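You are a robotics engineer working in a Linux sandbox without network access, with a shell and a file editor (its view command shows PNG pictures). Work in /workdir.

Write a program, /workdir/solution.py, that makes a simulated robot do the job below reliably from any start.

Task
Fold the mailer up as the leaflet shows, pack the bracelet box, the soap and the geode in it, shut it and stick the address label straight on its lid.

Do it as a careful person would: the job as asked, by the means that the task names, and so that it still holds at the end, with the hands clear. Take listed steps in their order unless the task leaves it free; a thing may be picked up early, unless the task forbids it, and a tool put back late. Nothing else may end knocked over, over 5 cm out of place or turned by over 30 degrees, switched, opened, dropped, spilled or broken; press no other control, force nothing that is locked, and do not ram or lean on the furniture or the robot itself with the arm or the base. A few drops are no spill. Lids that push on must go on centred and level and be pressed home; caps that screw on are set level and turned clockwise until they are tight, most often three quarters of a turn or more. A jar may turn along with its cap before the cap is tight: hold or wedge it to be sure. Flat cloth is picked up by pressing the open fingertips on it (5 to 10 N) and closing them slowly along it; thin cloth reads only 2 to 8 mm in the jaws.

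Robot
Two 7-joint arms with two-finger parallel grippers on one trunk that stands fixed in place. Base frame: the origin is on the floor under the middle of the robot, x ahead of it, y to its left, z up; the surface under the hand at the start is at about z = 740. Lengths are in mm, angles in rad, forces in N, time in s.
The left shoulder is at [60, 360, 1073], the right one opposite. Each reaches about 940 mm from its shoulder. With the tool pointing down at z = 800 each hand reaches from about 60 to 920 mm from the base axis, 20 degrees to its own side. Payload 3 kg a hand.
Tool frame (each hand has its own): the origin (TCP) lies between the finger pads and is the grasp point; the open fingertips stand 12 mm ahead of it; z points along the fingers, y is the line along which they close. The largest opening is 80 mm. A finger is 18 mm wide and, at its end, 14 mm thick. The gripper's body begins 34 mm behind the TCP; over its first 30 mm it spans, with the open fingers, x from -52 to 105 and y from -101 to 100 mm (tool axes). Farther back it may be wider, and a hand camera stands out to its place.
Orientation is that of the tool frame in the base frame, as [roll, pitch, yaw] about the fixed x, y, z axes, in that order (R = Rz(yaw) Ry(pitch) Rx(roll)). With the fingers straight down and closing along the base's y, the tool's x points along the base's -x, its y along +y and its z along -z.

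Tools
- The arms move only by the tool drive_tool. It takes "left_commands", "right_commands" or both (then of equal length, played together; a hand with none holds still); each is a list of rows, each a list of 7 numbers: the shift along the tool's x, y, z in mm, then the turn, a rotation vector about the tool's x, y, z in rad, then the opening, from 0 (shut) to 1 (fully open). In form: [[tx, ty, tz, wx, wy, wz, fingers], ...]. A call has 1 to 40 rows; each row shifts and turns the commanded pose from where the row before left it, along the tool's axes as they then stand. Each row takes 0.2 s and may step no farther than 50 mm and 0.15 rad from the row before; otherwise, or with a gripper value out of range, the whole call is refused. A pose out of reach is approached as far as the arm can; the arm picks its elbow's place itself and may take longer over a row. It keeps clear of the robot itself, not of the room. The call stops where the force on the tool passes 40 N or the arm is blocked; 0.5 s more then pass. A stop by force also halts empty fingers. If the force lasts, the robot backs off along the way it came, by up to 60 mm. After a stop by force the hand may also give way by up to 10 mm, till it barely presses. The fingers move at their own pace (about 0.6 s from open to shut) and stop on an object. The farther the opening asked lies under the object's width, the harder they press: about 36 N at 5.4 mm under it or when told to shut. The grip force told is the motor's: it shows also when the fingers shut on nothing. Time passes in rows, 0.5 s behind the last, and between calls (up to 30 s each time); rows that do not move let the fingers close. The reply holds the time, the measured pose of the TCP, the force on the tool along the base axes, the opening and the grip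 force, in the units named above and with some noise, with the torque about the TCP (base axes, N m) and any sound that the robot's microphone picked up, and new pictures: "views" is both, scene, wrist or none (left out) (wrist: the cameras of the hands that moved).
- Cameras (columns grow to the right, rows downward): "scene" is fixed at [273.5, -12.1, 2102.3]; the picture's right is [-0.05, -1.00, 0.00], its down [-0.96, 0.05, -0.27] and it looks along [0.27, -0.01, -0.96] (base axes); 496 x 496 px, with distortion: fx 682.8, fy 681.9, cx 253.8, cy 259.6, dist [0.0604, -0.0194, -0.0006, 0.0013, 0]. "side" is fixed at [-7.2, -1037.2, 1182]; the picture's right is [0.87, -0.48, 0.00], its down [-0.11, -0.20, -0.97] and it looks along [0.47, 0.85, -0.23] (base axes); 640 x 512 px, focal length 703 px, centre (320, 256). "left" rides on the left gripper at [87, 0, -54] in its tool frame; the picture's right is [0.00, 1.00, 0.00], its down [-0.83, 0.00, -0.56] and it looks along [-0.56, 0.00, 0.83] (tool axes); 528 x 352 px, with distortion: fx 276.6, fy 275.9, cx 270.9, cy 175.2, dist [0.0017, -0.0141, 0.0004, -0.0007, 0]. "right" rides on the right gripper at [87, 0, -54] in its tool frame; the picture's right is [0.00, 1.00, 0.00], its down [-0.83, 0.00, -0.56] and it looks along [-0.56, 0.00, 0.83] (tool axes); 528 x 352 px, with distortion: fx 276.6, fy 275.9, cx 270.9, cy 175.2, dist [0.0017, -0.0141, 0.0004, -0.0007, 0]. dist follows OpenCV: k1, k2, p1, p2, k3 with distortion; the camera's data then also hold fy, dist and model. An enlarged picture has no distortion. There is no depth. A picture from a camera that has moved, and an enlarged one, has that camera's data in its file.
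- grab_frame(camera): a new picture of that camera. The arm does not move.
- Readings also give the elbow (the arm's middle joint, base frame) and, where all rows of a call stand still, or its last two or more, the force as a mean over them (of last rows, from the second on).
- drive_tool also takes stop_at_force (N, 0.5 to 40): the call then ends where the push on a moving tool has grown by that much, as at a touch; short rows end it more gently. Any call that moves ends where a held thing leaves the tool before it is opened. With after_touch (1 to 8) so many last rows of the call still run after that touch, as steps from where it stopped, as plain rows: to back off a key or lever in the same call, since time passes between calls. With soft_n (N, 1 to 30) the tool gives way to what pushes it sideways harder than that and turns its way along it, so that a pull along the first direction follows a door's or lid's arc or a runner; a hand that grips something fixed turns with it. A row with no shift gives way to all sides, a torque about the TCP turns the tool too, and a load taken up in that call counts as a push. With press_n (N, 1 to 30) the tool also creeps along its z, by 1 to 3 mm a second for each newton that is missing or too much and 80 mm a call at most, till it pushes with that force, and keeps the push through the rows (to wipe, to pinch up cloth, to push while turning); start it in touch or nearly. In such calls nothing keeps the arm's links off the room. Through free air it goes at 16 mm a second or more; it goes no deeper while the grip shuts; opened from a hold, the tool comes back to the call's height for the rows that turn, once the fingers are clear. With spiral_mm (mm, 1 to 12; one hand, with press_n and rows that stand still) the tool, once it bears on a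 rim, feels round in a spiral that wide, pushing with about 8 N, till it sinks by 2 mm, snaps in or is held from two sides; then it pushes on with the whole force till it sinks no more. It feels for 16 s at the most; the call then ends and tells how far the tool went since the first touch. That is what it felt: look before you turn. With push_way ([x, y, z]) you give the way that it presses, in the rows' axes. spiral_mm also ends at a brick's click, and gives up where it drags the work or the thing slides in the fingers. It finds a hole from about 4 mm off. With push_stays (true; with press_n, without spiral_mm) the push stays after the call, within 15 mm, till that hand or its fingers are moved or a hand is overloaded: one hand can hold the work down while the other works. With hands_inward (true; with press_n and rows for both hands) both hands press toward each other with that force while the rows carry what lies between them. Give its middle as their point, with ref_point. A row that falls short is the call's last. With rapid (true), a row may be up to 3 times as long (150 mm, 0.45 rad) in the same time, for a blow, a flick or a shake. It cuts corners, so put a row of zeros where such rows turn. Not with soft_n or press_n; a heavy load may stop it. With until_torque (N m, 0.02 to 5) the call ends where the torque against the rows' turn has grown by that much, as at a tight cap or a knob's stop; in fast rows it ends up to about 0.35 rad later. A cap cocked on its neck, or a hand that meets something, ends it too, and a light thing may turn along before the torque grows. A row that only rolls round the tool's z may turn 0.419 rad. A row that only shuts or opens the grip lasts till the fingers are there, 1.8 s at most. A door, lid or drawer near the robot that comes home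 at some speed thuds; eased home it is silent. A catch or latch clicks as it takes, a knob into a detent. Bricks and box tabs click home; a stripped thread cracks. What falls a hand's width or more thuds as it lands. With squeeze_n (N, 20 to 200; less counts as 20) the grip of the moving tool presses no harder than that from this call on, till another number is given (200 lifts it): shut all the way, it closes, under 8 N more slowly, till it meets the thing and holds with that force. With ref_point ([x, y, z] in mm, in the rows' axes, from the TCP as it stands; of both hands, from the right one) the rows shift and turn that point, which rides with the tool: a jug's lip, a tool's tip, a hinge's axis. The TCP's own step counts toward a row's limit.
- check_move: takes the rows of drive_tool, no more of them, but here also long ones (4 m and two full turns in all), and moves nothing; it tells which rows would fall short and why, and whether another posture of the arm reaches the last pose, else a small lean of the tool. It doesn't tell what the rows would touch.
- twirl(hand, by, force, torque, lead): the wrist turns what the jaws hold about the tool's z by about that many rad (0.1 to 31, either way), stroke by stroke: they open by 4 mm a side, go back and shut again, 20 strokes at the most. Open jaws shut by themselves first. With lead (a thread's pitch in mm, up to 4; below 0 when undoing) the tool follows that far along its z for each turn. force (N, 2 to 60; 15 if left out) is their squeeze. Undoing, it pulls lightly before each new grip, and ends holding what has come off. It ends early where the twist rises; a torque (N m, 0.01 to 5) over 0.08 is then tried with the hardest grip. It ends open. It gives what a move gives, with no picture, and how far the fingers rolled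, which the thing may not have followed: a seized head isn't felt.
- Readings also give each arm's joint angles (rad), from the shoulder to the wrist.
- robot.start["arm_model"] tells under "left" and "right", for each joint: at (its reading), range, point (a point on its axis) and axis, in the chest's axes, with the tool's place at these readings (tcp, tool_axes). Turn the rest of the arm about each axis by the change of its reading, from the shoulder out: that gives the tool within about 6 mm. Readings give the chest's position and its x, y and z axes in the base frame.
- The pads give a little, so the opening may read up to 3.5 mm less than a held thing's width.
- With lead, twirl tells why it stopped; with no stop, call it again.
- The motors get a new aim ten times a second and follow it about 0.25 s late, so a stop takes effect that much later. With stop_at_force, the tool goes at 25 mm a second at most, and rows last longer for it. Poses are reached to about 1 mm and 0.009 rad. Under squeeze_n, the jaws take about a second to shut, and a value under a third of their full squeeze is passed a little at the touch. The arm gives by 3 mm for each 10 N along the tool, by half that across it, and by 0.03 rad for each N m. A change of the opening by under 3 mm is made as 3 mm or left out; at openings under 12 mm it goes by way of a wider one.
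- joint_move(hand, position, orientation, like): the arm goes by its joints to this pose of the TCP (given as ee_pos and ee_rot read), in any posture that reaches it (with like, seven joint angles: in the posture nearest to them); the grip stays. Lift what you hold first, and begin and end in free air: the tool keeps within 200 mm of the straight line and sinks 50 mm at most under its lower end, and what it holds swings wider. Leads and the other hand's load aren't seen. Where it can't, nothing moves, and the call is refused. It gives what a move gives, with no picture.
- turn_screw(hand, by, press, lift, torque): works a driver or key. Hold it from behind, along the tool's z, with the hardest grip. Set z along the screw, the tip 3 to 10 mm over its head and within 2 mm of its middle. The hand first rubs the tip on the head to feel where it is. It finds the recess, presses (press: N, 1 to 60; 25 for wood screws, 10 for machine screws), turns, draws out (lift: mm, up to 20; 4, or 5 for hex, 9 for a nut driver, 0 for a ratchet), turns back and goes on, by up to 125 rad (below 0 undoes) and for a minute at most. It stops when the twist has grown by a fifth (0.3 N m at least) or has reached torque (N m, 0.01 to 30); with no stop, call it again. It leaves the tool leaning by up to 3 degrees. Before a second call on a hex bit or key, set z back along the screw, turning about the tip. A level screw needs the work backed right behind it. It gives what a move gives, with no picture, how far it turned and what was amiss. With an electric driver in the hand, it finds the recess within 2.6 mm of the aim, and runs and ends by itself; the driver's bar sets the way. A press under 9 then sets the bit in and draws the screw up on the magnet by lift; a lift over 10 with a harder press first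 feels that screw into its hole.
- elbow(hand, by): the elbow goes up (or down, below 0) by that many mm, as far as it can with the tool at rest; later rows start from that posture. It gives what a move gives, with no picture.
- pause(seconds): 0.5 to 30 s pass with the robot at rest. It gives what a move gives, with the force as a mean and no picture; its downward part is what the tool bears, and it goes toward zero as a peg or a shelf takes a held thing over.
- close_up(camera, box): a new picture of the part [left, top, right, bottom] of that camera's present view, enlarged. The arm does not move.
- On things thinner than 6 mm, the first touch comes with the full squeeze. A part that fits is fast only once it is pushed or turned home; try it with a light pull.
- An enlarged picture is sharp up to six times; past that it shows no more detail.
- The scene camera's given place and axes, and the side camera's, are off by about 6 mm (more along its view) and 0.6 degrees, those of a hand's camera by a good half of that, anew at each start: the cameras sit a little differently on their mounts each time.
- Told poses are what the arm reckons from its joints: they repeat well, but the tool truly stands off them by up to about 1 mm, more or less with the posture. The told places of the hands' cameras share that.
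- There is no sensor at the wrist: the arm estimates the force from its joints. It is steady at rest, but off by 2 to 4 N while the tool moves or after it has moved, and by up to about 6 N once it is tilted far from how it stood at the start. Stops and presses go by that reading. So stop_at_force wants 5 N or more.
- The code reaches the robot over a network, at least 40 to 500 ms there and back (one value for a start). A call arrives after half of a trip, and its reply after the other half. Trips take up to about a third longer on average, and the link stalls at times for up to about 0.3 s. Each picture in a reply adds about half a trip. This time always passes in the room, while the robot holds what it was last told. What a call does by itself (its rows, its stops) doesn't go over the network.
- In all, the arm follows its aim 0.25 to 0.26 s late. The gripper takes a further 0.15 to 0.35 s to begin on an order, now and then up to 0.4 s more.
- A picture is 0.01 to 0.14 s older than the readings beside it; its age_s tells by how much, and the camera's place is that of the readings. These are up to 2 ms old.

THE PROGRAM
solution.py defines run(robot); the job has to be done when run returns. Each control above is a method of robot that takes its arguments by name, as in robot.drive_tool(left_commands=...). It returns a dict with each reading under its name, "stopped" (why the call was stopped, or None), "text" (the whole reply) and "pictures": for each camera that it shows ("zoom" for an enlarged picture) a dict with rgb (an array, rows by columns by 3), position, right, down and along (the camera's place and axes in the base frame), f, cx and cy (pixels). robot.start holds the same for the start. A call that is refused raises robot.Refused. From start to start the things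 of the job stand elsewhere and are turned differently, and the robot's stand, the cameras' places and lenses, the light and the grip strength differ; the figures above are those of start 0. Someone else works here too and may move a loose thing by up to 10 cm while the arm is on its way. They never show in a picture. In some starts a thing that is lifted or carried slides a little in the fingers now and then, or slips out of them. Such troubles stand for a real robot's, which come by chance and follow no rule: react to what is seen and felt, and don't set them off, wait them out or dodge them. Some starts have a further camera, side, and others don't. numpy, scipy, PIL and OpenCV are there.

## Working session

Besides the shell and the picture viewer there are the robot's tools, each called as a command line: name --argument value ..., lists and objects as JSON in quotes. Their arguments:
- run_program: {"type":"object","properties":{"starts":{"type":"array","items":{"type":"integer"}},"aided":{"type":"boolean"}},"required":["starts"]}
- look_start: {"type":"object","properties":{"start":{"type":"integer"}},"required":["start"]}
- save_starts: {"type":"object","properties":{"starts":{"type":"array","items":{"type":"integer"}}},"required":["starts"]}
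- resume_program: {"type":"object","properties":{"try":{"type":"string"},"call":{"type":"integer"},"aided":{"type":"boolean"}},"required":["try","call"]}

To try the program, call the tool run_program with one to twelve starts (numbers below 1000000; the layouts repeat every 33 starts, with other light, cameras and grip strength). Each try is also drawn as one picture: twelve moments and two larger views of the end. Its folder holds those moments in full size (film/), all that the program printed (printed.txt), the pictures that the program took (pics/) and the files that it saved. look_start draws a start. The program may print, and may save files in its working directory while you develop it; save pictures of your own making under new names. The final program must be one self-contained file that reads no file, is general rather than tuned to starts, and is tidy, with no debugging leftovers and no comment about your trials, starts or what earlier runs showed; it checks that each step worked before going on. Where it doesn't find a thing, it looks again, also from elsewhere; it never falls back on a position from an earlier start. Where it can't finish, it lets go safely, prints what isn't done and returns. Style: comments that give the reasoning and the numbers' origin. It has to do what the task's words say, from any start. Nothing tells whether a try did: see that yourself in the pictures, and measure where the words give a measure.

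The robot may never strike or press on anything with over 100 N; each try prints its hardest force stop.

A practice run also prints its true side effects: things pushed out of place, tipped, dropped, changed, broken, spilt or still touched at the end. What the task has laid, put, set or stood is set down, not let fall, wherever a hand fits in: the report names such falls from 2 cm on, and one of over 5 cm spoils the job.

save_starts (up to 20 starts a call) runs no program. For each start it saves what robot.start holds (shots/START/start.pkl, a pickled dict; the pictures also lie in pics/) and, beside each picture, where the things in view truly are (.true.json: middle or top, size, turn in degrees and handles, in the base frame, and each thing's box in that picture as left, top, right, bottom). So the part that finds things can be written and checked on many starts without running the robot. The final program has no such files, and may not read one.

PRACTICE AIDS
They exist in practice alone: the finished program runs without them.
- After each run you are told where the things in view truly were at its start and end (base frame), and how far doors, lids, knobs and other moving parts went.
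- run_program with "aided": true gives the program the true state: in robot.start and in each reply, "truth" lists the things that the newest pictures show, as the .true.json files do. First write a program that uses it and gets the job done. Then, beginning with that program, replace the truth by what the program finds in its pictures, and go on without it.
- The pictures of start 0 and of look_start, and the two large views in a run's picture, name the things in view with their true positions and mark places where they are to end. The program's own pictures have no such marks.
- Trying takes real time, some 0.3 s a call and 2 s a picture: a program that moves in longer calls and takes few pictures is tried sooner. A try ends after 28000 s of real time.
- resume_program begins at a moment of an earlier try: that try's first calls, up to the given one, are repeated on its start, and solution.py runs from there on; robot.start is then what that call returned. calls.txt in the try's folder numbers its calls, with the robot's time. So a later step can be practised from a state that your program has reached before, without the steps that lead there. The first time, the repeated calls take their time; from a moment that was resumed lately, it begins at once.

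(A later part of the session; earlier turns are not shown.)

```bash
cd /workdir && cat src/c_motion.py
```

```text
# ---------------------------------------------------------------- the room

class Room:
    """What is known to stand on the table, and how far a hand is from it."""
    CELL = 5.
    GRID = plane((650, 0), 760, CELL, TABLE)
    CLUTTER_HEIGHT = 250.               # taken for whatever hides the table and is not part of the job
    FREE_DEPTH = 530.                   # the back of the bench holds brown cartons, which can't be told from it

    def __init__(self):
        self.mailer = None
        self.label = None
        self.goods = {}
        self.edge = None
        self.clutter = None

    def chart(self, views):
        """Finds the table's front edge and how far each place is from the things that are not part of the job.

        A large thing stands where no view shows bare table. Seen from aside a slim one hides the table only at its
        very foot, so beyond the goods it is enough that most views don't show it."""
        x, y = self.GRID[..., 0], self.GRID[..., 1]
        seen, wood, teal = np.zeros((3, *x.shape))
        for view in views:
            wooden = (view.red > .05) & (view.red < .25) & (view.blue > -.5) & (view.light > .25) & (view.light < 1.2)
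            wooden &= view.red + view.blue < -.05       # the floor is redder than the table
            on_hand = view.camera.name in HANDS         # the arms hide much from the scene camera
            for count, mask in ((seen, view.clear & on_hand), (wood, wooden & view.clear), (teal, view.teal)):
                count += view.sample(mask, self.GRID) > .5
        bare = (wood > 0) | largest_patch(ndimage.binary_opening(teal > 0, iterations=4))
        share = ndimage.minimum_filter1d(bare[:, (y[0] > -200) & (y[0] < 450)].mean(1), 13, origin=-6)
        self.edge = float(x[np.argmax(share > .6), 0])
        known = (x < self.edge + 25) | (y < self.label[1, 3]) & (x < self.label[0, 3] + 120)
        for centre, radius in [(good[:2, 3], 60) for good in self.goods.values()] + [(self.feeder()[0][:2, 3], 135)]:
            known |= np.hypot(x - centre[0], y - centre[1]) < radius
        large = ndimage.binary_opening(~ndimage.binary_opening(bare | known, iterations=2), iterations=2)
        slim = ndimage.binary_opening((wood < .55 * seen) & ~known & (y > max(good[1, 3] for good in self.goods.values()) + 60) & (y > 480))
        self.clutter = ndimage.distance_transform_edt(~(large | slim | (x > self.edge + self.FREE_DEPTH))) * self.CELL

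    def feeder(self):
        """The feeder's box, lengthened by the label that stands out of it."""
        overhang = LABEL[1] / 2
        return (self.label @ pose([(FEEDER[0] - overhang) / 2, 0, -FEEDER[2] / 2]),
                np.array([FEEDER[0] + overhang, FEEDER[1], FEEDER[2]]) / 2)

    def fixed_gaps(self, points):
        """Distances from the things that must stay where they are."""
        gaps = np.full(points.shape[:-1], 1e3)
        if self.label is not None:
            gaps = box_distance(*self.feeder(), points)
        if self.clutter is not None:
            cells = np.clip(np.rint((points[..., :2] - self.GRID[0, 0, :2]) / self.CELL).astype(int), 0, len(self.GRID) - 1)
            over = np.maximum(points[..., 2] - TABLE - self.CLUTTER_HEIGHT, 0)
            gaps = np.minimum(gaps, np.hypot(self.clutter[cells[..., 0], cells[..., 1]], over))
        return gaps

    def goods_gaps(self, points, but=None):
        gaps = np.full(points.shape[:-1], 1e3)
        for name, frame in self.goods.items():
            if name != but:
                half = np.array(GOODS[name]) / 2
                gaps = np.minimum(gaps, box_distance(raised(frame, half[2]), half, points))
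        return gaps

    def gaps(self, balls):
        """The least distance from anything, for each set of balls."""
        points = balls[..., :3]
        gaps = np.minimum.reduce([self.fixed_gaps(points), self.goods_gaps(points), points[..., 2] - TABLE])
        if self.mailer:
            gaps = np.minimum(gaps, mailer_gaps(self.mailer, points))
        return (gaps - balls[..., 3]).min(-1)


def balls_at(P, opening, load=None):
    balls = hand_balls(opening) if load is None else np.vstack([hand_balls(opening), load])
    return np.c_[apply(P, balls[:, :3]), balls[:, 3]]


def gaps_between(a, b):
    apart = np.linalg.norm(a[..., :, None, :3] - b[..., None, :, :3], axis=-1)
    return (apart - a[..., :, None, 3] - b[..., None, :, 3]).min((-1, -2))


# ---------------------------------------------------------------- the arms

ELBOWS_OUT = 180.       # by the arm's model, this leaves 45 mm between the forearms at every work place


def turn_between(A, B):
    return Rotation.from_matrix(A[:3, :3].T @ B[:3, :3]).as_rotvec()


def blend(hand, A, B):
    """Poses from A to B, 12 mm and 2.5 degrees apart at most, rolling the way that the wrist can."""
    def parts(P):
        top = -P[:3, 2]
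        lean = np.degrees(np.arccos(np.clip(top[2], -1, 1))) * np.r_[unit(bearing(top) + 90), 0]
        camera = bearing(rotation(-lean) @ P[:3, 0])
        return np.r_[P[:3, 3], lean, wrap(camera, -40 if hand == 'left' else 40)]     # the last joint's range
    a, b = parts(A), parts(B)
    count = max(np.linalg.norm(b[:3] - a[:3]) / 12, (np.linalg.norm(b[3:6] - a[3:6]) + abs(b[6] - a[6])) / 2.5, 1)
    return [pose(p[:3], rotation(p[3:6]) @ down(p[6])) for p in np.linspace(a, b, int(np.ceil(count)) + 1)[1:]]


class Arms:
    """Drives the hands: along given paths for the work, round obstacles in between."""

    def __init__(self, robot, room):
        self.robot, self.room = robot, room
        self.readings = dict(robot.start)
        self.jaws = {hand: min(80., self.opening(hand)) for hand in HANDS}
        self.aim = {hand: self.pose(hand) for hand in HANDS}
        self.load = dict.fromkeys(HANDS)            # balls round what a hand carries
        self.wary = False                           # the last way through free air was not free

    def pose(self, hand):
        return pose(self.readings[hand + '_ee_pos'], Rotation.from_euler('xyz', self.readings[hand + '_ee_rot']).as_matrix())

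    def opening(self, hand):
        return float(self.readings[hand + '_opening'])

    def give(self, hand):
        """How far the hand is held off its aim: the arm yields by about 0.4 mm for each newton."""
        return self.pose(hand)[:3, 3] - self.aim[hand][:3, 3]

    def balls(self, hand, loaded=True):
        return balls_at(self.pose(hand), self.opening(hand), self.load[hand] if loaded else None)

    def joints(self, hand, angles):
        """A point on each joint's axis, and the axes, at these joint angles."""
        model = self.robot.start['arm_model'][hand]
        M, points, axes = pose(self.readings['chest position'], np.transpose(self.readings['chest axes'])), [], []
        for point, axis, at, angle in zip(model['point'], model['axis'], model['at'], angles):
            points.append(apply(M, point))
            axes.append(M[:3, :3] @ axis)
            R = rotation(np.degrees(angle - at) * np.array(axis))
            M = M @ pose(point - R @ point, R)
        return np.array(points), np.array(axes)

    def other_arm(self, hand):
        """Balls round the other hand and its forearm, from the wrist (fifth joint) to the elbow, with the room that the robot keeps."""
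        other = opposite(hand)
        points = self.joints(other, self.readings[other + '_joint angles'])[0]
        return np.vstack([self.balls(other), np.c_[np.linspace(points[4], points[3], 6), np.full(6, 80.)]])

    def take_posture(self, hand, angles, P=None):
        """Goes by the joints to the posture nearest to these angles that has the tool at P, or where it is."""
        P = self.pose(hand) if P is None else P
        with suppress(self.robot.Refused):          # a better posture is a help, not a need
            self.note(self.robot.joint_move(hand=hand, like=[float(angle) for angle in angles], position=P[:3, 3].tolist(),
                                            orientation=Rotation.from_matrix(P[:3, :3]).as_euler('xyz').tolist()))
        self.aim[hand] = self.pose(hand)

    def elbow_out(self, hand, angles=None):
        """How far the elbow stands outward of the upright plane through shoulder and hand."""
        elbow = self.joints(hand, self.readings[hand + '_joint angles'] if angles is None else angles)[0][3, :2]
        return (elbow - SHOULDER[hand]) @ unit(bearing(self.pose(hand)[:2, 3] - SHOULDER[hand]) + 90 * OUTWARD[hand])

    def swing_elbow(self, hand, out):
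        """Swings an elbow to `out`, or as far toward it as the joints allow, with the tool at rest."""
        low, high = np.transpose(self.robot.start['arm_model'][hand]['range'])

        def miss(angles):
            return abs(self.elbow_out(hand, angles) - out)

        def play(angles):
            return min((angles - low).min(), (high - angles).min(), .1)
        postures = [np.array(self.readings[hand + '_joint angles'])]
        while miss(postures[-1]) > 10 and len(postures) < 60:
            points, axes = self.joints(hand, postures[-1])
            idle = .05 * np.linalg.svd(np.c_[axes, np.cross(points, axes) / 500].T)[2][-1]        # leaves the tool in place
            angles = min(postures[-1] + idle, postures[-1] - idle, key=miss)
            if miss(angles) >= miss(postures[-1]) or play(angles) < play(postures[-1]):
                break
            postures.append(angles)
        for angles in postures[:0:-10][::-1]:       # in short moves, so that the tool strays by a few mm only
            self.take_posture(hand, angles)

    def is_wound(self, hand):
        """The first and third joint wind up against each other as the upper arm passes upright, and so does the wrist."""
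        _, _, upper_arm, _, forearm, _, _ = self.readings[hand + '_joint angles']
        return abs(upper_arm) > 1.3 or abs(forearm) > 1.7

    def straighten(self, hand):
        """Puts an arm in free air back into its plain posture, so that it works alike whatever went before.

        Wound far, it unwinds without swinging the hand only where the upper arm is upright again."""
        P, wound = self.aim[hand], self.is_wound(hand)
        if wound:
            self.go({hand: rest_pose(hand)})
        angles = self.readings[hand + '_joint angles']
        if wound or abs(angles[2]) > .2:
            self.take_posture(hand, [angles[0] + angles[2], 0, 0, angles[3], 0, 1, angles[6]])
        if wound:
            self.go({hand: P})

    def free_joints(self, hand):
        """Gets an arm out of a posture in which its joints' limits bar all ways: up as best it can, then by the joints."""
        high = raised(self.aim[hand], TABLE + 380 - self.aim[hand][2, 3])
        for track in islice(self.routes(hand, high, self.jaws[hand], self.other_arm(hand)), 1):
            with suppress(Trouble):
                self.play({hand: track}, stop_at_force=15)
        self.aim[hand] = self.pose(hand)
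        if self.room.gaps(self.balls(hand)) > 100:          # a move by the joints may sink by 50 mm
            self.take_posture(hand, [0, 0, 0, 2.1, 0, 1, -.7], raised(rest_pose(hand), 70))

    def note(self, reply):
        self.readings.update(reply)
        return reply

    def pause(self, seconds):
        self.note(self.robot.pause(seconds=seconds))

    def rows(self, tracks, indices):
        """The robot's commands that lead from the present aim through these entries (pose, opening) of the tracks."""
        commands = {}
        for hand, track in tracks.items():
            A, commands[hand + '_commands'] = self.aim[hand], []
            for P, opening in (track[min(index, len(track) - 1)] for index in indices):
                row = *A[:3, :3].T @ (P[:3, 3] - A[:3, 3]), *turn_between(A, P), opening / 80
                commands[hand + '_commands'].append([float(c) for c in row])
                A = P
        return commands

    def play(self, tracks, **options):
        """Drives along the tracks, one entry a row. Returns whether a held thing left the fingers."""
        length = max(map(len, tracks.values()))
        for first in range(0, length, 40):
            indices = range(first, min(first + 40, length))
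            reply = self.note(self.robot.drive_tool(**self.rows(tracks, indices), **options))
            for hand, track in tracks.items():
                self.aim[hand], self.jaws[hand] = track[min(indices[-1], len(track) - 1)]
            short = 'out of reach' in reply['text'] and max(np.linalg.norm(self.give(hand)) for hand in tracks) > 12
            if reply['stopped'] or short:
                if 'held thing' in (reply['stopped'] or ''):
                    self.aim.update({hand: self.pose(hand) for hand in tracks})
                    return True
                self.aim = {hand: self.pose(hand) for hand in HANDS}        # a stop slackens both arms
                blow = re.search(r'row (\d+) \((\w+) hand\): the force', reply['stopped'] or '')
                if blow and blow[2] not in tracks:
                    raise Jolt(first + int(blow[1]) - 1)
                raise Knock(reply['stopped']) if reply['stopped'] else Trouble('a hand did not reach its place')
        return False

    def can_play(self, tracks):
        length = max(map(len, tracks.values()))
        indices = np.linspace(length - 1, 0, min(length, 12), endpoint=False).astype(int)[::-1]
        return 'fall short' not in self.robot.check_move(**self.rows(tracks, indices))['text']

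    def move(self, paths, step=10., jaws=None, jolts=2, **options):
        """Straight through the given poses, `step` mm a row, the hands keeping pace with each other.

        If the other hand holds the box and is jolted, it presses again and the move goes on."""
        paths = {hand: path if isinstance(path, list) else [path] for hand, path in paths.items()}
        jaws = {**self.jaws, **(jaws or {})}
        tracks = {hand: [] for hand in paths}
        at = dict(self.aim)
        for index in range(max(map(len, paths.values()))):
            to = {hand: path[min(index, len(path) - 1)] for hand, path in paths.items()}
            count = int(np.ceil(max(max(np.linalg.norm(to[hand][:3, 3] - at[hand][:3, 3]) / step,
                                        np.linalg.norm(turn_between(at[hand], to[hand])) / .1, 1) for hand in paths)))
            for hand in paths:
                A, shift, turn = at[hand], to[hand][:3, 3] - at[hand][:3, 3], np.degrees(turn_between(at[hand], to[hand]))
                tracks[hand] += [(pose(A[:3, 3] + t * shift, A[:3, :3] @ rotation(t * turn)), jaws[hand])
                                 for t in np.arange(1, count + 1) / count]
            at = to
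        holding = {hand: self.aim[hand] for hand in HANDS if hand not in paths}
        try:
            let_slip = self.play(tracks, **options)
        except Jolt as jolt:
            if not jolts:
                raise
            self.move(holding, 1.2, jolts=0)
            rest = {hand: [P for P, _ in track[max(jolt.row - 1, 0):]] for hand, track in tracks.items()}
            return self.move(rest, step, jaws, jolts - 1, **options)
        if let_slip:
            # Card that slides out from between the fingers ends a call as a dropped thing does.
            if any(self.load[hand] is not None for hand in paths):
                raise Trouble('the thing slipped out of the fingers')
            self.move(at, step, jaws, jolts, **options)

    def grip(self, hand, opening, **options):
        self.move({hand: self.aim[hand]}, jaws={hand: opening}, **options)

    def land(self, places, depth):
        """Comes down on the places, slowly at the end since the arm stops late, and aims `depth` below them.

        An arm that aims straight down also pushes away from its shoulder, with a third of the force. That is all
        the friction there is between card and table, so the aim is drawn toward the shoulder to cancel it."""
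        self.move({hand: raised(P, 4.5) for hand, P in places.items()}, 8)
        aims = {**self.aim, **{hand: moved(P, depth * np.r_[.3 * unit(bearing(SHOULDER[hand] - P[:2, 3])), -1])
                               for hand, P in places.items()}}
        try:
            self.move({hand: aims[hand] for hand in places}, 1.2 if depth < 3 else 1.5)
        except Knock:       # the table is so hard that even this touch can trip the force stop
            self.move(aims, 1.2)

    def feel(self, places):
        """Touches down on the places and returns by how much each lies higher than thought."""
        self.land(places, 2.5)
        for _ in range(2):
            short = {hand: raised(self.aim[hand], -1.5) for hand in places if self.give(hand)[2] < 1.2}
            if short:
                self.move(short, 1.5)
        return {hand: self.pose(hand)[2, 3] - P[2, 3] for hand, P in places.items()}

    def routes(self, hand, goal, opening, other=None):
        """Tracks to the goal that keep clear of the room and of the balls `other`: the roomy ones first, shortest first."""
        start, before = self.aim[hand], self.jaws[hand]

        def gaps(track):
            balls = np.array([balls_at(P, jaws, self.load[hand]) for P, jaws in track])
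            return np.minimum(self.room.gaps(balls), 1e3 if other is None else gaps_between(balls, other))

        def leg(A, B, jaws):
            track = [(P, jaws) for P in blend(hand, A, B)] if A is not B else []
            return track, gaps(track) if track else []

        def doors(P):
            """Ways out of a tight place: none, back along the fingers, up, and out to the hand's own side."""
            shifts = [-70 * P[:3, 2]] + [[0, OUTWARD[hand] * y, z] for y, z in ((0, 40), (0, 100), (0, 180), (0, 270), (120, 20), (140, 140))]
            return [P] + [moved(P, shift) for shift in shifts if P[2, 3] + shift[2] < TABLE + 400]

        balls = balls_at(goal, opening)
        if (balls[:, 2] - balls[:, 3]).min() < TABLE or other is not None and gaps_between(balls, other) < 2:
            return
        ends = gaps([(start, before), (goal, opening)])
        ways = [(A, B, out, into) for ins in [[(B, leg(B, goal, opening)) for B in doors(goal)]]
                for A, out in ((A, leg(start, A, before)) for A in doors(start)) for B, into in ins]
        tight = []
        for A, B, out, into in sorted(ways, key=lambda way: 12 * len(way[2][0] + way[3][0]) + np.linalg.norm((way[0] - way[1])[:3, 3])):
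            legs = out, leg(A, B, opening), into
            track, found = [row for part in legs for row in part[0]], np.concatenate([part[1] for part in legs])
            # 25 mm are kept where possible; near its ends the way may be as tight as they are.
            need = np.repeat([min(25, ends[0] - 3), 25, min(25, ends[1] - 3)], [len(part[0]) for part in legs])
            index = np.arange(len(track))
            slack = (found - np.minimum.reduce([need, ends[0] - 3 + 3 * index, ends[1] - 3 + 3 * index[::-1]])).min()
            # A stop takes 0.25 s to act: 12 mm a row keeps a blow small; three times that only far from everything.
            near = ndimage.minimum_filter1d(found, 5) < 55
            track = [row for k, row in enumerate(track) if near[k] or k % 3 == 2 or k >= len(track) - 2]
            if slack >= 0:
                yield track
            elif found.min() >= min(2, ends.min() - 3):
                tight.append((slack, track))
        yield from (track for _, track in sorted(tight, key=lambda way: -way[0]))

    def travel(self, goals, jaws=None, elbows=0.):
        """Takes the hands through free air to their goals, with the elbows at least so far out if they can be.

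        Each forearm bulges by 130 mm on its inner side. Where the hands work close together, the elbows
        have to stand out, so that the bulges face the chest and not each other."""
        self.go(goals, jaws, elbows)
        for hand in goals:
            if self.elbow_out(hand) < elbows - 50 and self.is_wound(hand):
                self.straighten(hand)
                self.arrive({hand: [(goals[hand], self.jaws[hand])]}, elbows)

    def go(self, goals, jaws=None, elbows=0.):
        """Moves both hands together if their ways keep apart, else one after the other."""
        jaws = {**self.jaws, **(jaws or {})}
        if len(goals) == 2:
            tracks = {hand: next(self.routes(hand, goals[hand], jaws[hand]), None) for hand in HANDS}
            if all(tracks.values()):
                length = max(map(len, tracks.values()))
                apart = gaps_between(*(np.array([balls_at(*tracks[hand][min(index, len(tracks[hand]) - 1)], self.load[hand])
                                                 for index in range(length)]) for hand in HANDS))
                if apart[-1] > 2 and apart.min() > min(45, apart[0] - 3, apart[-1] - 3) and self.can_play(tracks):
                    return self.arrive(tracks, elbows)

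        def way(hand):
            routes = islice(self.routes(hand, goals[hand], jaws[hand], self.other_arm(hand)), 10)
            return next((track for track in routes if self.can_play({hand: track})), None)
        for hand in sorted(goals, key=lambda hand: -gaps_between(balls_at(goals[hand], jaws[hand]), self.other_arm(hand))):
            track = way(hand)
            if track is None:
                self.free_joints(hand)
                track = way(hand)
            if track is None:
                raise Trouble(f'no clear way for the {hand} hand')
            self.arrive({hand: track}, elbows)

    def arrive(self, tracks, elbows):
        """Plays the tracks, then counts on from where the hands truly are, so that the arm's standing error drops out."""
        try:
            slipped = self.play(tracks, **({'stop_at_force': 15} if self.wary else {}))
        except Knock:
            self.wary = True
            raise
        self.wary = False
        if slipped:
            raise Trouble('the thing slipped out of the fingers')
        for hand in tracks:
            if self.elbow_out(hand) < elbows - 50:
                self.swing_elbow(hand, elbows)
        for attempt in range(3):
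            self.aim.update({hand: self.pose(hand) for hand in tracks})
            off = {hand: max(np.linalg.norm(self.aim[hand][:3, 3] - track[-1][0][:3, 3]),
                             200 * np.linalg.norm(turn_between(self.aim[hand], track[-1][0]))) for hand, track in tracks.items()}
            if max(off.values()) < 5:
                return
            if max(off.values()) > 60 or attempt == 2:
                raise Trouble(f'the {max(off, key=off.get)} hand did not reach its place')
            self.move({hand: track[-1][0] for hand, track in tracks.items()}, 8)

    def withdraw(self):
        """Lets go of any card and draws the hands back along their fingers, last the one that holds the box down."""
        self.pause(.5)
        self.aim = {hand: self.pose(hand) for hand in HANDS}
        goals = {hand: raised(self.aim[hand] @ pose([0, 0, -45]), 10) for hand in HANDS if self.room.gaps(self.balls(hand)) < 30}
        waiting = sorted(goals, key=lambda hand: self.readings[hand + '_force'][2])
        for hand in 2 * waiting:        # an arm that is blocked by the other gets a second turn
            if hand not in goals:
                continue
            try:
                if self.load[hand] is None and 1 < self.opening(hand) < 40:
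                    self.grip(hand, self.opening(hand) + 40)
                self.move({hand: goals[hand]}, 5)
                del goals[hand]
            except Trouble:
                for either in HANDS:
                    if self.elbow_out(either) < ELBOWS_OUT:
                        self.swing_elbow(either, ELBOWS_OUT)


def rest_pose(hand, outward=-4.):
    """Over everything on the table, 546 mm from the shoulder, where the upper arm stands upright."""
    return tip([*(SHOULDER[hand] + 546 * unit(OUTWARD[hand] * outward)), TABLE + 310], down(OUTWARD[hand] * 140))


def opposite(hand):
    return HANDS[hand == 'left']


def reach_left(hand, P):
    """How much farther the arm could stretch at this pose.

    Its wrist gets 720 mm from the shoulder and lies 207 mm behind the tool's origin, 88 mm off the tool's axis."""
    arm = P[:3, 3] - 207 * P[:3, 2] - [*SHOULDER[hand], 1073]
    return 720 - np.hypot(arm @ P[:3, 2], np.linalg.norm(np.cross(arm, P[:3, 2])) - 88)


def camera_pose(hand, target, side, elevation, distance):
    """The tool pose whose camera looks at the target from the bearing `side`, or as nearly so as the arm allows."""
    eye = np.asarray(target) + distance * np.r_[cos(elevation) * unit(side), sin(elevation)]
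    eye[0] = max(eye[0], 300)                       # in front of the chest
    arm = eye[:2] - SHOULDER[hand]
    eye[:2] -= arm * max(0, 1 - 650 / np.linalg.norm(arm))
    side, elevation = bearing(eye - target), bearing([np.linalg.norm((eye - target)[:2]), eye[2] - target[2]])
    R = down(side, side, 56 - elevation)            # the camera looks 34 degrees off the fingers' line
    return pose(eye - R @ [87, 0, -54], R)
```

```bash
cd /workdir && cat src/d_plan.py src/f_run.py
```

```text
# ---------------------------------------------------------------- hand poses in the mailer's frame

LID_CREASE = np.array([54., 59.])       # (v, z) of the lid's crease once the back wall stands
LID_TOP, WALL_TOP = 60.5, 61.
EARS = {1: 'back ear', -1: 'front ear'}
FLAP = ('outer', 'top', 'inner')        # the parts of a side wall
EAR_CORNER = (114.3, 107.7)             # on the flat blank; the highest point of an ear whose wall leans out
PALM = 46.5                             # from the fingertips
HAND_ROOM = 110.                        # the hand's body and its camera reach 105 mm from the fingers' line
LID_LENGTH, TUCK_LENGTH, WALL_LENGTH = 104., 51.3, 57.5
SQUEEZE_JAWS = {'left': 0., 'right': 80.}
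LABEL_PLACE = np.array([10., 2.])       # the leaflet shows the label a little right of the lid's middle
LABEL_ON_LID = flat(*LABEL_PLACE, 90, LID_TOP)


def holding(v, toward, lean):
    """Open fingertips on the flat card at v, the hand leant out of the way toward +v or -v."""
    return tip([0, v, CARD], down(90 * toward, 90 * toward, lean), x=8)


def underneath(v, z, toward, lean):
    """The upper edge of open fingertips at (v, z), reaching in under a panel from +v or -v."""
    return tip([0, v, z], down(90 * toward, 90 * toward, lean), x=-8)


def at_edge(crease, way, length, angle, push):
    """The flat outer side of an open finger against the cut edge of a panel that stands at `angle`, aimed `push` into it."""
    radius = length - push
    point = [25, crease + way * (radius * cos(angle) + .9 * sin(angle)), CARD / 2 + radius * sin(angle) - .9 * cos(angle)]
    return finger_edge(point, down(180), [0, -way], 80)


def under_front(angle, lean, overlap, length=WALL_LENGTH):
    """Fingers under the front wall, `overlap` past its edge."""
    edge = np.array([-54 - length * cos(angle) - 1.5 * sin(angle), 1.5 + length * sin(angle) - 1.5 * cos(angle)])
    slope = max(angle, 90 - lean)
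    return underneath(*(edge + overlap * np.array([cos(slope), -sin(slope)])), -1, lean)


def under_back(angle, radius, most=50):
    """Fingers at an angle and radius about the back wall's crease, leant as far as the camera clears the table."""
    height = radius * sin(angle)
    return underneath(54 + radius * cos(angle), height, 1, min(most, ramp(height, 11, 24, 45, 43, 58, 50)))


def behind_ear(s, angle, gap=0.):
    """Closed fingers behind the back ear on side s, leant so as to dodge the lid's wing.

    They rise with the ear: on a level path they would swing the wall forward, and with it the wing against the hand.
    Leant farther toward the robot, the hand would line up with its forearm, and the wrist could flip."""
    camera, lean_to, lean, z, offset = (np.interp(angle, (0, 45, 90, 135), values) for values in (
        (-55, -68, -82, -90), (-18, -14, -22, -45), (43, 37, 24, 15), (31, 39, 42, 26), (21, 16, 15, 15)))
    if s < 0:
        camera, lean_to = 180 - camera, 180 - lean_to
    u, v = np.array([90, 54 + .14 * z]) + 38 * unit(-angle) + (offset + gap) * unit(90 - angle)
    return tip([s * u, v, z], down(camera, lean_to, lean))


def astride_ear(s, angle):
    """Fingers astride the front ear on side s, near its tip so that they clear the wall when it is overfolded.

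    They hold the wall 5 degrees off square, which keeps the ear's lower edge off the base."""
    way = 90 - s * (90 - angle)
    return pose([s * 90, -54, CARD / 2], rotation([5, 0, 0])) @ tip([*(38 * unit(way)), 32.5], down(way + 180))


def on_side(s, u, v, z):
    """Fingertips that press down on side s, the hand turned and leant to leave room for the other one."""
    return tip([s * u, v, z], down(90 - 90 * s, 90 - 90 * s, 8))


def beside_flap(s, u, z, lean=0., opening=80., v=0.):
    """The inward finger's outer edge at (u, z) on side s, the hand leant outward."""
    return finger_edge([s * u, v, z], down(-90, 90 - 90 * s, lean), [-s, 0], opening)


def past_flap_tip(outer, top, inner, overlap, lean):
    """(u, z) of a finger that lies against a side flap with these folds, `overlap` past its tip."""
    total = outer + top + inner
    return (np.array([93, 1.5]) + 58 * unit(outer) + 7 * unit(outer + top) + 55.2 * unit(total)
            + 1.5 * unit(total - 90) - overlap * unit(max(total, 90 - lean)))


def at_wing(s, angle, gap=0.):
    """Closed fingers, coming from the side, with their corner 37 mm out on a wing of the upright lid."""
    radius = ramp(angle, 0, 36, 30, 30, 60, 26, 90, 27, 120, 36, 150, 41)
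    offset = ramp(angle, 0, 15.5, 30, 14, 60, 9, 90, 3, 120, 9, 150, 14) + gap
    point = np.array([81.3, 56]) + radius * unit(-angle) + offset * unit(90 - angle)
    return tip([s * point[0], point[1], 122], down(90 - 90 * s, 90 - 90 * s, 70))


def astride_nose(rise, tuck, opening=None, lean=None):
    """One fingertip on the lid, which stands `rise` over shut, and one on the tuck flap. Also gives the opening."""
    def way(angle):
        return unit(180 - angle)
    on_lid = LID_CREASE + 75 * way(rise) + 1.5 * way(rise + 90)
    on_tuck = LID_CREASE + LID_LENGTH * way(rise) + 22 * way(rise - tuck) + 1.5 * way(rise - tuck + 90)
    opening = np.linalg.norm(on_lid - on_tuck) if opening is None else opening
    lean = bearing(on_lid - on_tuck) if lean is None else lean
    return tip([0, *(on_lid - opening / 2 * unit(lean))], down(180, -90, lean)), opening


def at_label(skew, back, z, lean=52):
    """In the label's frame: the right hand at its near right corner, turned `skew` from its length toward the robot.

    19 mm before the feeder the lower finger clears the peel bar; leant 52 degrees the hand clears the table."""
    return tip([*([-19, -30] + back * unit(-90 - skew)), z], down(180 - skew, -90 - skew, lean))


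def laying_label(skew, height, back=0.):
    """The right hand with the label's corner `height` over the lid and its far end at its place."""
    free = np.array([76, -42]) @ unit(-skew)        # how far the label stands out of the fingers
    corner = LABEL_PLACE + [32, -19] + (np.sqrt(free ** 2 - height ** 2) - free + back) * unit(-skew)
    return tip([*corner, LID_TOP + height], down(-90 - skew, -skew, 59))


# ---------------------------------------------------------------- where to work

def stance(poses, outline):
    return np.vstack([balls_at(P, opening) for P, opening in poses] + [np.c_[outline, np.zeros(len(outline))]])


# The farthest that hands and card stand out while the front and back walls are folded (lid to the left) ...
WALL_STANCE = stance([(at_edge(-54, -1, WALL_LENGTH, 0, -8), 80), (under_front(17, 26, 8, 72), 80),
                      (under_front(70, 35, 10, 75), 80), (at_edge(215.5, 1, TUCK_LENGTH, 0, -8), 80),
                      (underneath(285, 12, 1, 24), 80)], BLANK_POINTS)
# ... while the ears and side walls are (lid away from the robot), with the circle that the flaps sweep in the turn to there ...
SIDE_STANCE = stance([(P, opening) for s in SIDE for P, opening in (
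    (moved(behind_ear(s, 0, 16), [25 * s, 0, 0]), 0), (behind_ear(s, 45), 0), (beside_flap(s, 224, 0), 80),
    (beside_flap(s, 225, 52, 15, v=-14), 80))],
    [[*(222 * unit(a)), 0] for a in (*range(-10, 110, 6), *range(170, 290, 6))])
# ... and while the box is packed, shut and labelled.
LID_STANCE = stance([(moved(at_wing(s, angle, 15), [u * s, 0, 0]), 0) for s in SIDE for angle in (0, 80) for u in (0, 45)]
                    + [(laying_label(0, 18, back), 13) for back in (0, 50)],
                    [[135 * s, v, 0] for s in SIDE for v in (-75, 110)])


def stance_gap(room, balls, frame):
    return (room.fixed_gaps(apply(frame, balls[:, :3])) - balls[:, 3]).min()


def work_place(room, balls, yaw, liked_y, ys):
    """The place on the table, within both arms' reach, that leaves the stance the most room.

    Nearer than 500 mm the forearms get in each other's way, and past y = 200 the right arm is at full stretch."""
    nearest = max(470., room.edge + 75)
    liked_x = np.clip(room.edge + 130, 520, 570)

    def worth(place):
        (x, y), gap = place, stance_gap(room, balls, flat(*place, yaw))
        awkward = .1 * max(500 - x, 0) + .3 * max(y - 200, 0)
        return min(gap, 20) + .25 * min(gap, 45) - .05 * abs(x - liked_x) - .04 * abs(y - liked_y) - awkward
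    x, y = max(((x, y) for x in np.arange(nearest, max(nearest, 610) + 1, 10) for y in ys), key=worth)
    return {'x': x, 'y': float(y), 'yaw': float(yaw)}


def squeezes(sector):
    """Pairs of points on opposite edges (right hand's, left hand's) for a blank turned near `sector`."""
    if sector % 180:
        pairs = [((u, v), (-u, v)) for u, v in ((139.2, 78), (213.2, 0), (130.4, 175), (139.2, -78))]
    else:
        pairs = [((s * a, -111.5), (s * b, v)) for a, b, v in ((28, 28, 266.8), (50, 106, 202)) for s in SIDE]
    return [pair if sector in (-90, 0) else pair[::-1] for pair in pairs]


def squeezing(pair, push):
    """Both hands' poses with a finger's flat side on the table against each of a pair of edges.

    The right hand reaches over the card with open jaws and uses its outer finger: that keeps its body off the feeder.
    Both lean a little, since a fingertip that comes down flat jars the arm."""
    across = bearing(np.subtract(pair[1], pair[0]))
    return {'right': tip([*(pair[0] + push * unit(across)), .7], down(across + 90, across + 180, 3), y=-40),
            'left': tip([*(pair[1] - push * unit(across)), 0], down(across + 90, across + 180, 2), y=-14)}


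def squeeze_stance(pair):
    return stance([(P, SQUEEZE_JAWS[hand]) for hand, P in squeezing(pair, -9).items()], BLANK_POINTS[::2])


def between(a, b, count):
    """Frames of a blank that slides and turns about its centre of area from state a to state b."""
    centre = np.array([0, 60., 0])
    start, end = (apply(frame_of(state), centre) for state in (a, b))
    turn = wrap(b['yaw'] - a['yaw'])
    return [flat(*(start + t * (end - start))[:2], a['yaw'] + t * turn) @ pose(-centre) for t in np.linspace(0, 1, count)]


def slide_cost(room, frames, pair, mind_goods):
    balls = squeeze_stance(pair)
    points = np.array([apply(frame, balls[:, :3]) for frame in frames])
    gaps = np.minimum(room.fixed_gaps(points), room.goods_gaps(points)) if mind_goods else room.fixed_gaps(points)
    margins = [(gaps - balls[:, 3]).min(1), np.array([apply(frame, [0, 60, 0])[0] for frame in frames]) - room.edge - 35]
    for (hand, P), point in zip(squeezing(pair, -9).items(), pair):
        finger = np.array([apply(frame, [*point, 0])[0] for frame in frames])
        middle = np.array([(frame @ P)[:2, 3] for frame in frames])
        # Fingers stay on the table, in front of the trunk and within the 814 mm that an upright hand reaches.
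        margins += [finger - room.edge + 5, middle[:, 0] - 310, 800 - np.linalg.norm(middle - SHOULDER[hand], axis=1)]
    margins = np.array(margins)
    return (np.maximum(30 - margins, 0) ** 2 + 30 * np.maximum(6 - margins, 0) ** 2).sum(0).mean()


def plan_slides(room, start, goal, mind_goods=True):
    """Slides (pair of edges, end state) that take the flat blank to the goal, a quarter turn at most each."""
    yaw = wrap(start['yaw'])
    sign = int(np.sign(yaw))
    sectors = [sign * turn for turn in range(90 * int(np.ceil(max(abs(yaw) - 58, 0) / 90)), -1, -90)]

    def leg(a, b, sector, count):
        frames = between(a, b, count)
        cost, pair = min((slide_cost(room, frames, pair, mind_goods) + 10 * rank, pair)
                         for rank, pair in enumerate(squeezes(sector)))
        return cost + .002 * ((a['x'] - b['x']) ** 2 + (a['y'] - b['y']) ** 2), pair

    ways = [(0., start, [])]
    for sector in sectors:
        stops = [goal]
        if sector:
            stops = [{'x': x, 'y': y, 'yaw': sector - sign * turn} for turn in (35, 45, 55)
                     for x in room.edge + np.arange(60, 320, 30) for y in np.arange(-160., 240, 30)]
            stops = sorted(stops, key=lambda stop: leg(stop, stop, sector, 1)[0] + leg(stop, stop, sector - sign * 90, 1)[0] + .001 * sum(
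                (stop[k] - end[k]) ** 2 for k in 'xy' for end in (start, goal)))[:14]
        reached = []
        for stop in stops:
            options = [(cost, slides, leg(at, stop, sector, 9)) for cost, at, slides in ways]
            cost, slides, (more, pair) = min(options, key=lambda option: option[0] + option[2][0])
            reached.append((cost + more, stop, slides + [(pair, stop)]))
        ways = reached
    return ways[0][2]


def work_places(room):
    """Where the walls, the sides and the lid are folded. The feeder and the room's other things decide."""
    return {'walls': work_place(room, WALL_STANCE, 0, -70, range(-130, 150, 10)),
            'sides': work_place(room, SIDE_STANCE, -90, 30, range(-30, 280, 10)),
            'lid': work_place(room, LID_STANCE, -90, 30, range(-30, 210, 10))}


def place_aside(room, point):
    """The nearest place for the box that leaves HAND_ROOM around a point and keeps the box off all else."""
    def worth(state):
        outline = apply(frame_of(state), [[u, v, 0] for u in (-120, 0, 120) for v in (-75, 0, 90)])
        free = np.minimum(room.fixed_gaps(outline), room.goods_gaps(outline)).min()
        return min(mailer_gaps(state, point), HAND_ROOM + 25) + 3 * min(free, 20) - .1 * abs(state['y'] - room.mailer['y'])
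    best = max(({**room.mailer, 'y': y, 'yaw': -90.} for y in np.arange(-140., 240, 10)), key=worth)
    return {key: best[key] for key in ('x', 'y', 'yaw')}


def ground_in_use(room, slides, places):
    """Distance of each place of the room's grid from where card or a low part of a hand will pass."""
    used = np.zeros(room.GRID.shape[:2], np.uint8)

    def mark(frame, balls):
        cells = (apply(frame, balls[:, :3])[:, 1::-1] - room.GRID[0, 0, 1::-1]) / room.CELL
        cv2.fillConvexPoly(used, cv2.convexHull(np.int32(cells[balls[:, 3] == 0])), 1)
        for cell, ball in zip(cells, balls):
            if ball[2] - ball[3] < 32:
                cv2.circle(used, tuple(int(c) for c in cell), int(ball[3] / room.CELL + 1), 1, -1)
    at = room.mailer
    mark(frame_of(at), stance([], BLANK_POINTS))
    for pair, stop in slides:
        for frame in between(at, stop, 9):
            mark(frame, squeeze_stance(pair))
        at = stop
    for place, balls in zip(places.values(), (WALL_STANCE, SIDE_STANCE, LID_STANCE)):
        mark(frame_of(place), balls)
    return ndimage.distance_transform_edt(used == 0) * room.CELL


def parking_place(room, name, near, in_use):
    """Bare table out of the work's way, well within the left arm's reach and clear of the other goods."""
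    points = room.GRID
    reach = np.linalg.norm(points[..., :2] - SHOULDER['left'], axis=-1)
    radius = np.hypot(*GOODS[name][:2]) / 2
    margin = np.minimum.reduce([
        in_use - radius, room.fixed_gaps(points) - 100, room.goods_gaps(points, name) - radius - 15,
        points[..., 0] - room.edge - radius + 10, 780 - reach, points[..., 0] - 330])
    worth = np.minimum(margin, 30) - .01 * np.linalg.norm(points[..., :2] - near, axis=-1)
    return points[np.unravel_index(np.argmax(worth), worth.shape)][:2]


def run(robot):
    job = Job(robot)
    steps = job.steps()
    for index, step in enumerate(steps):
        if not job.attempt(*step):
            with suppress(Trouble, robot.Refused):
                job.recover()
            print('Not done:', ', '.join(what for what, *_ in steps[index:]))
            return
    print('Done: the mailer is folded, packed, shut and labelled.')
```

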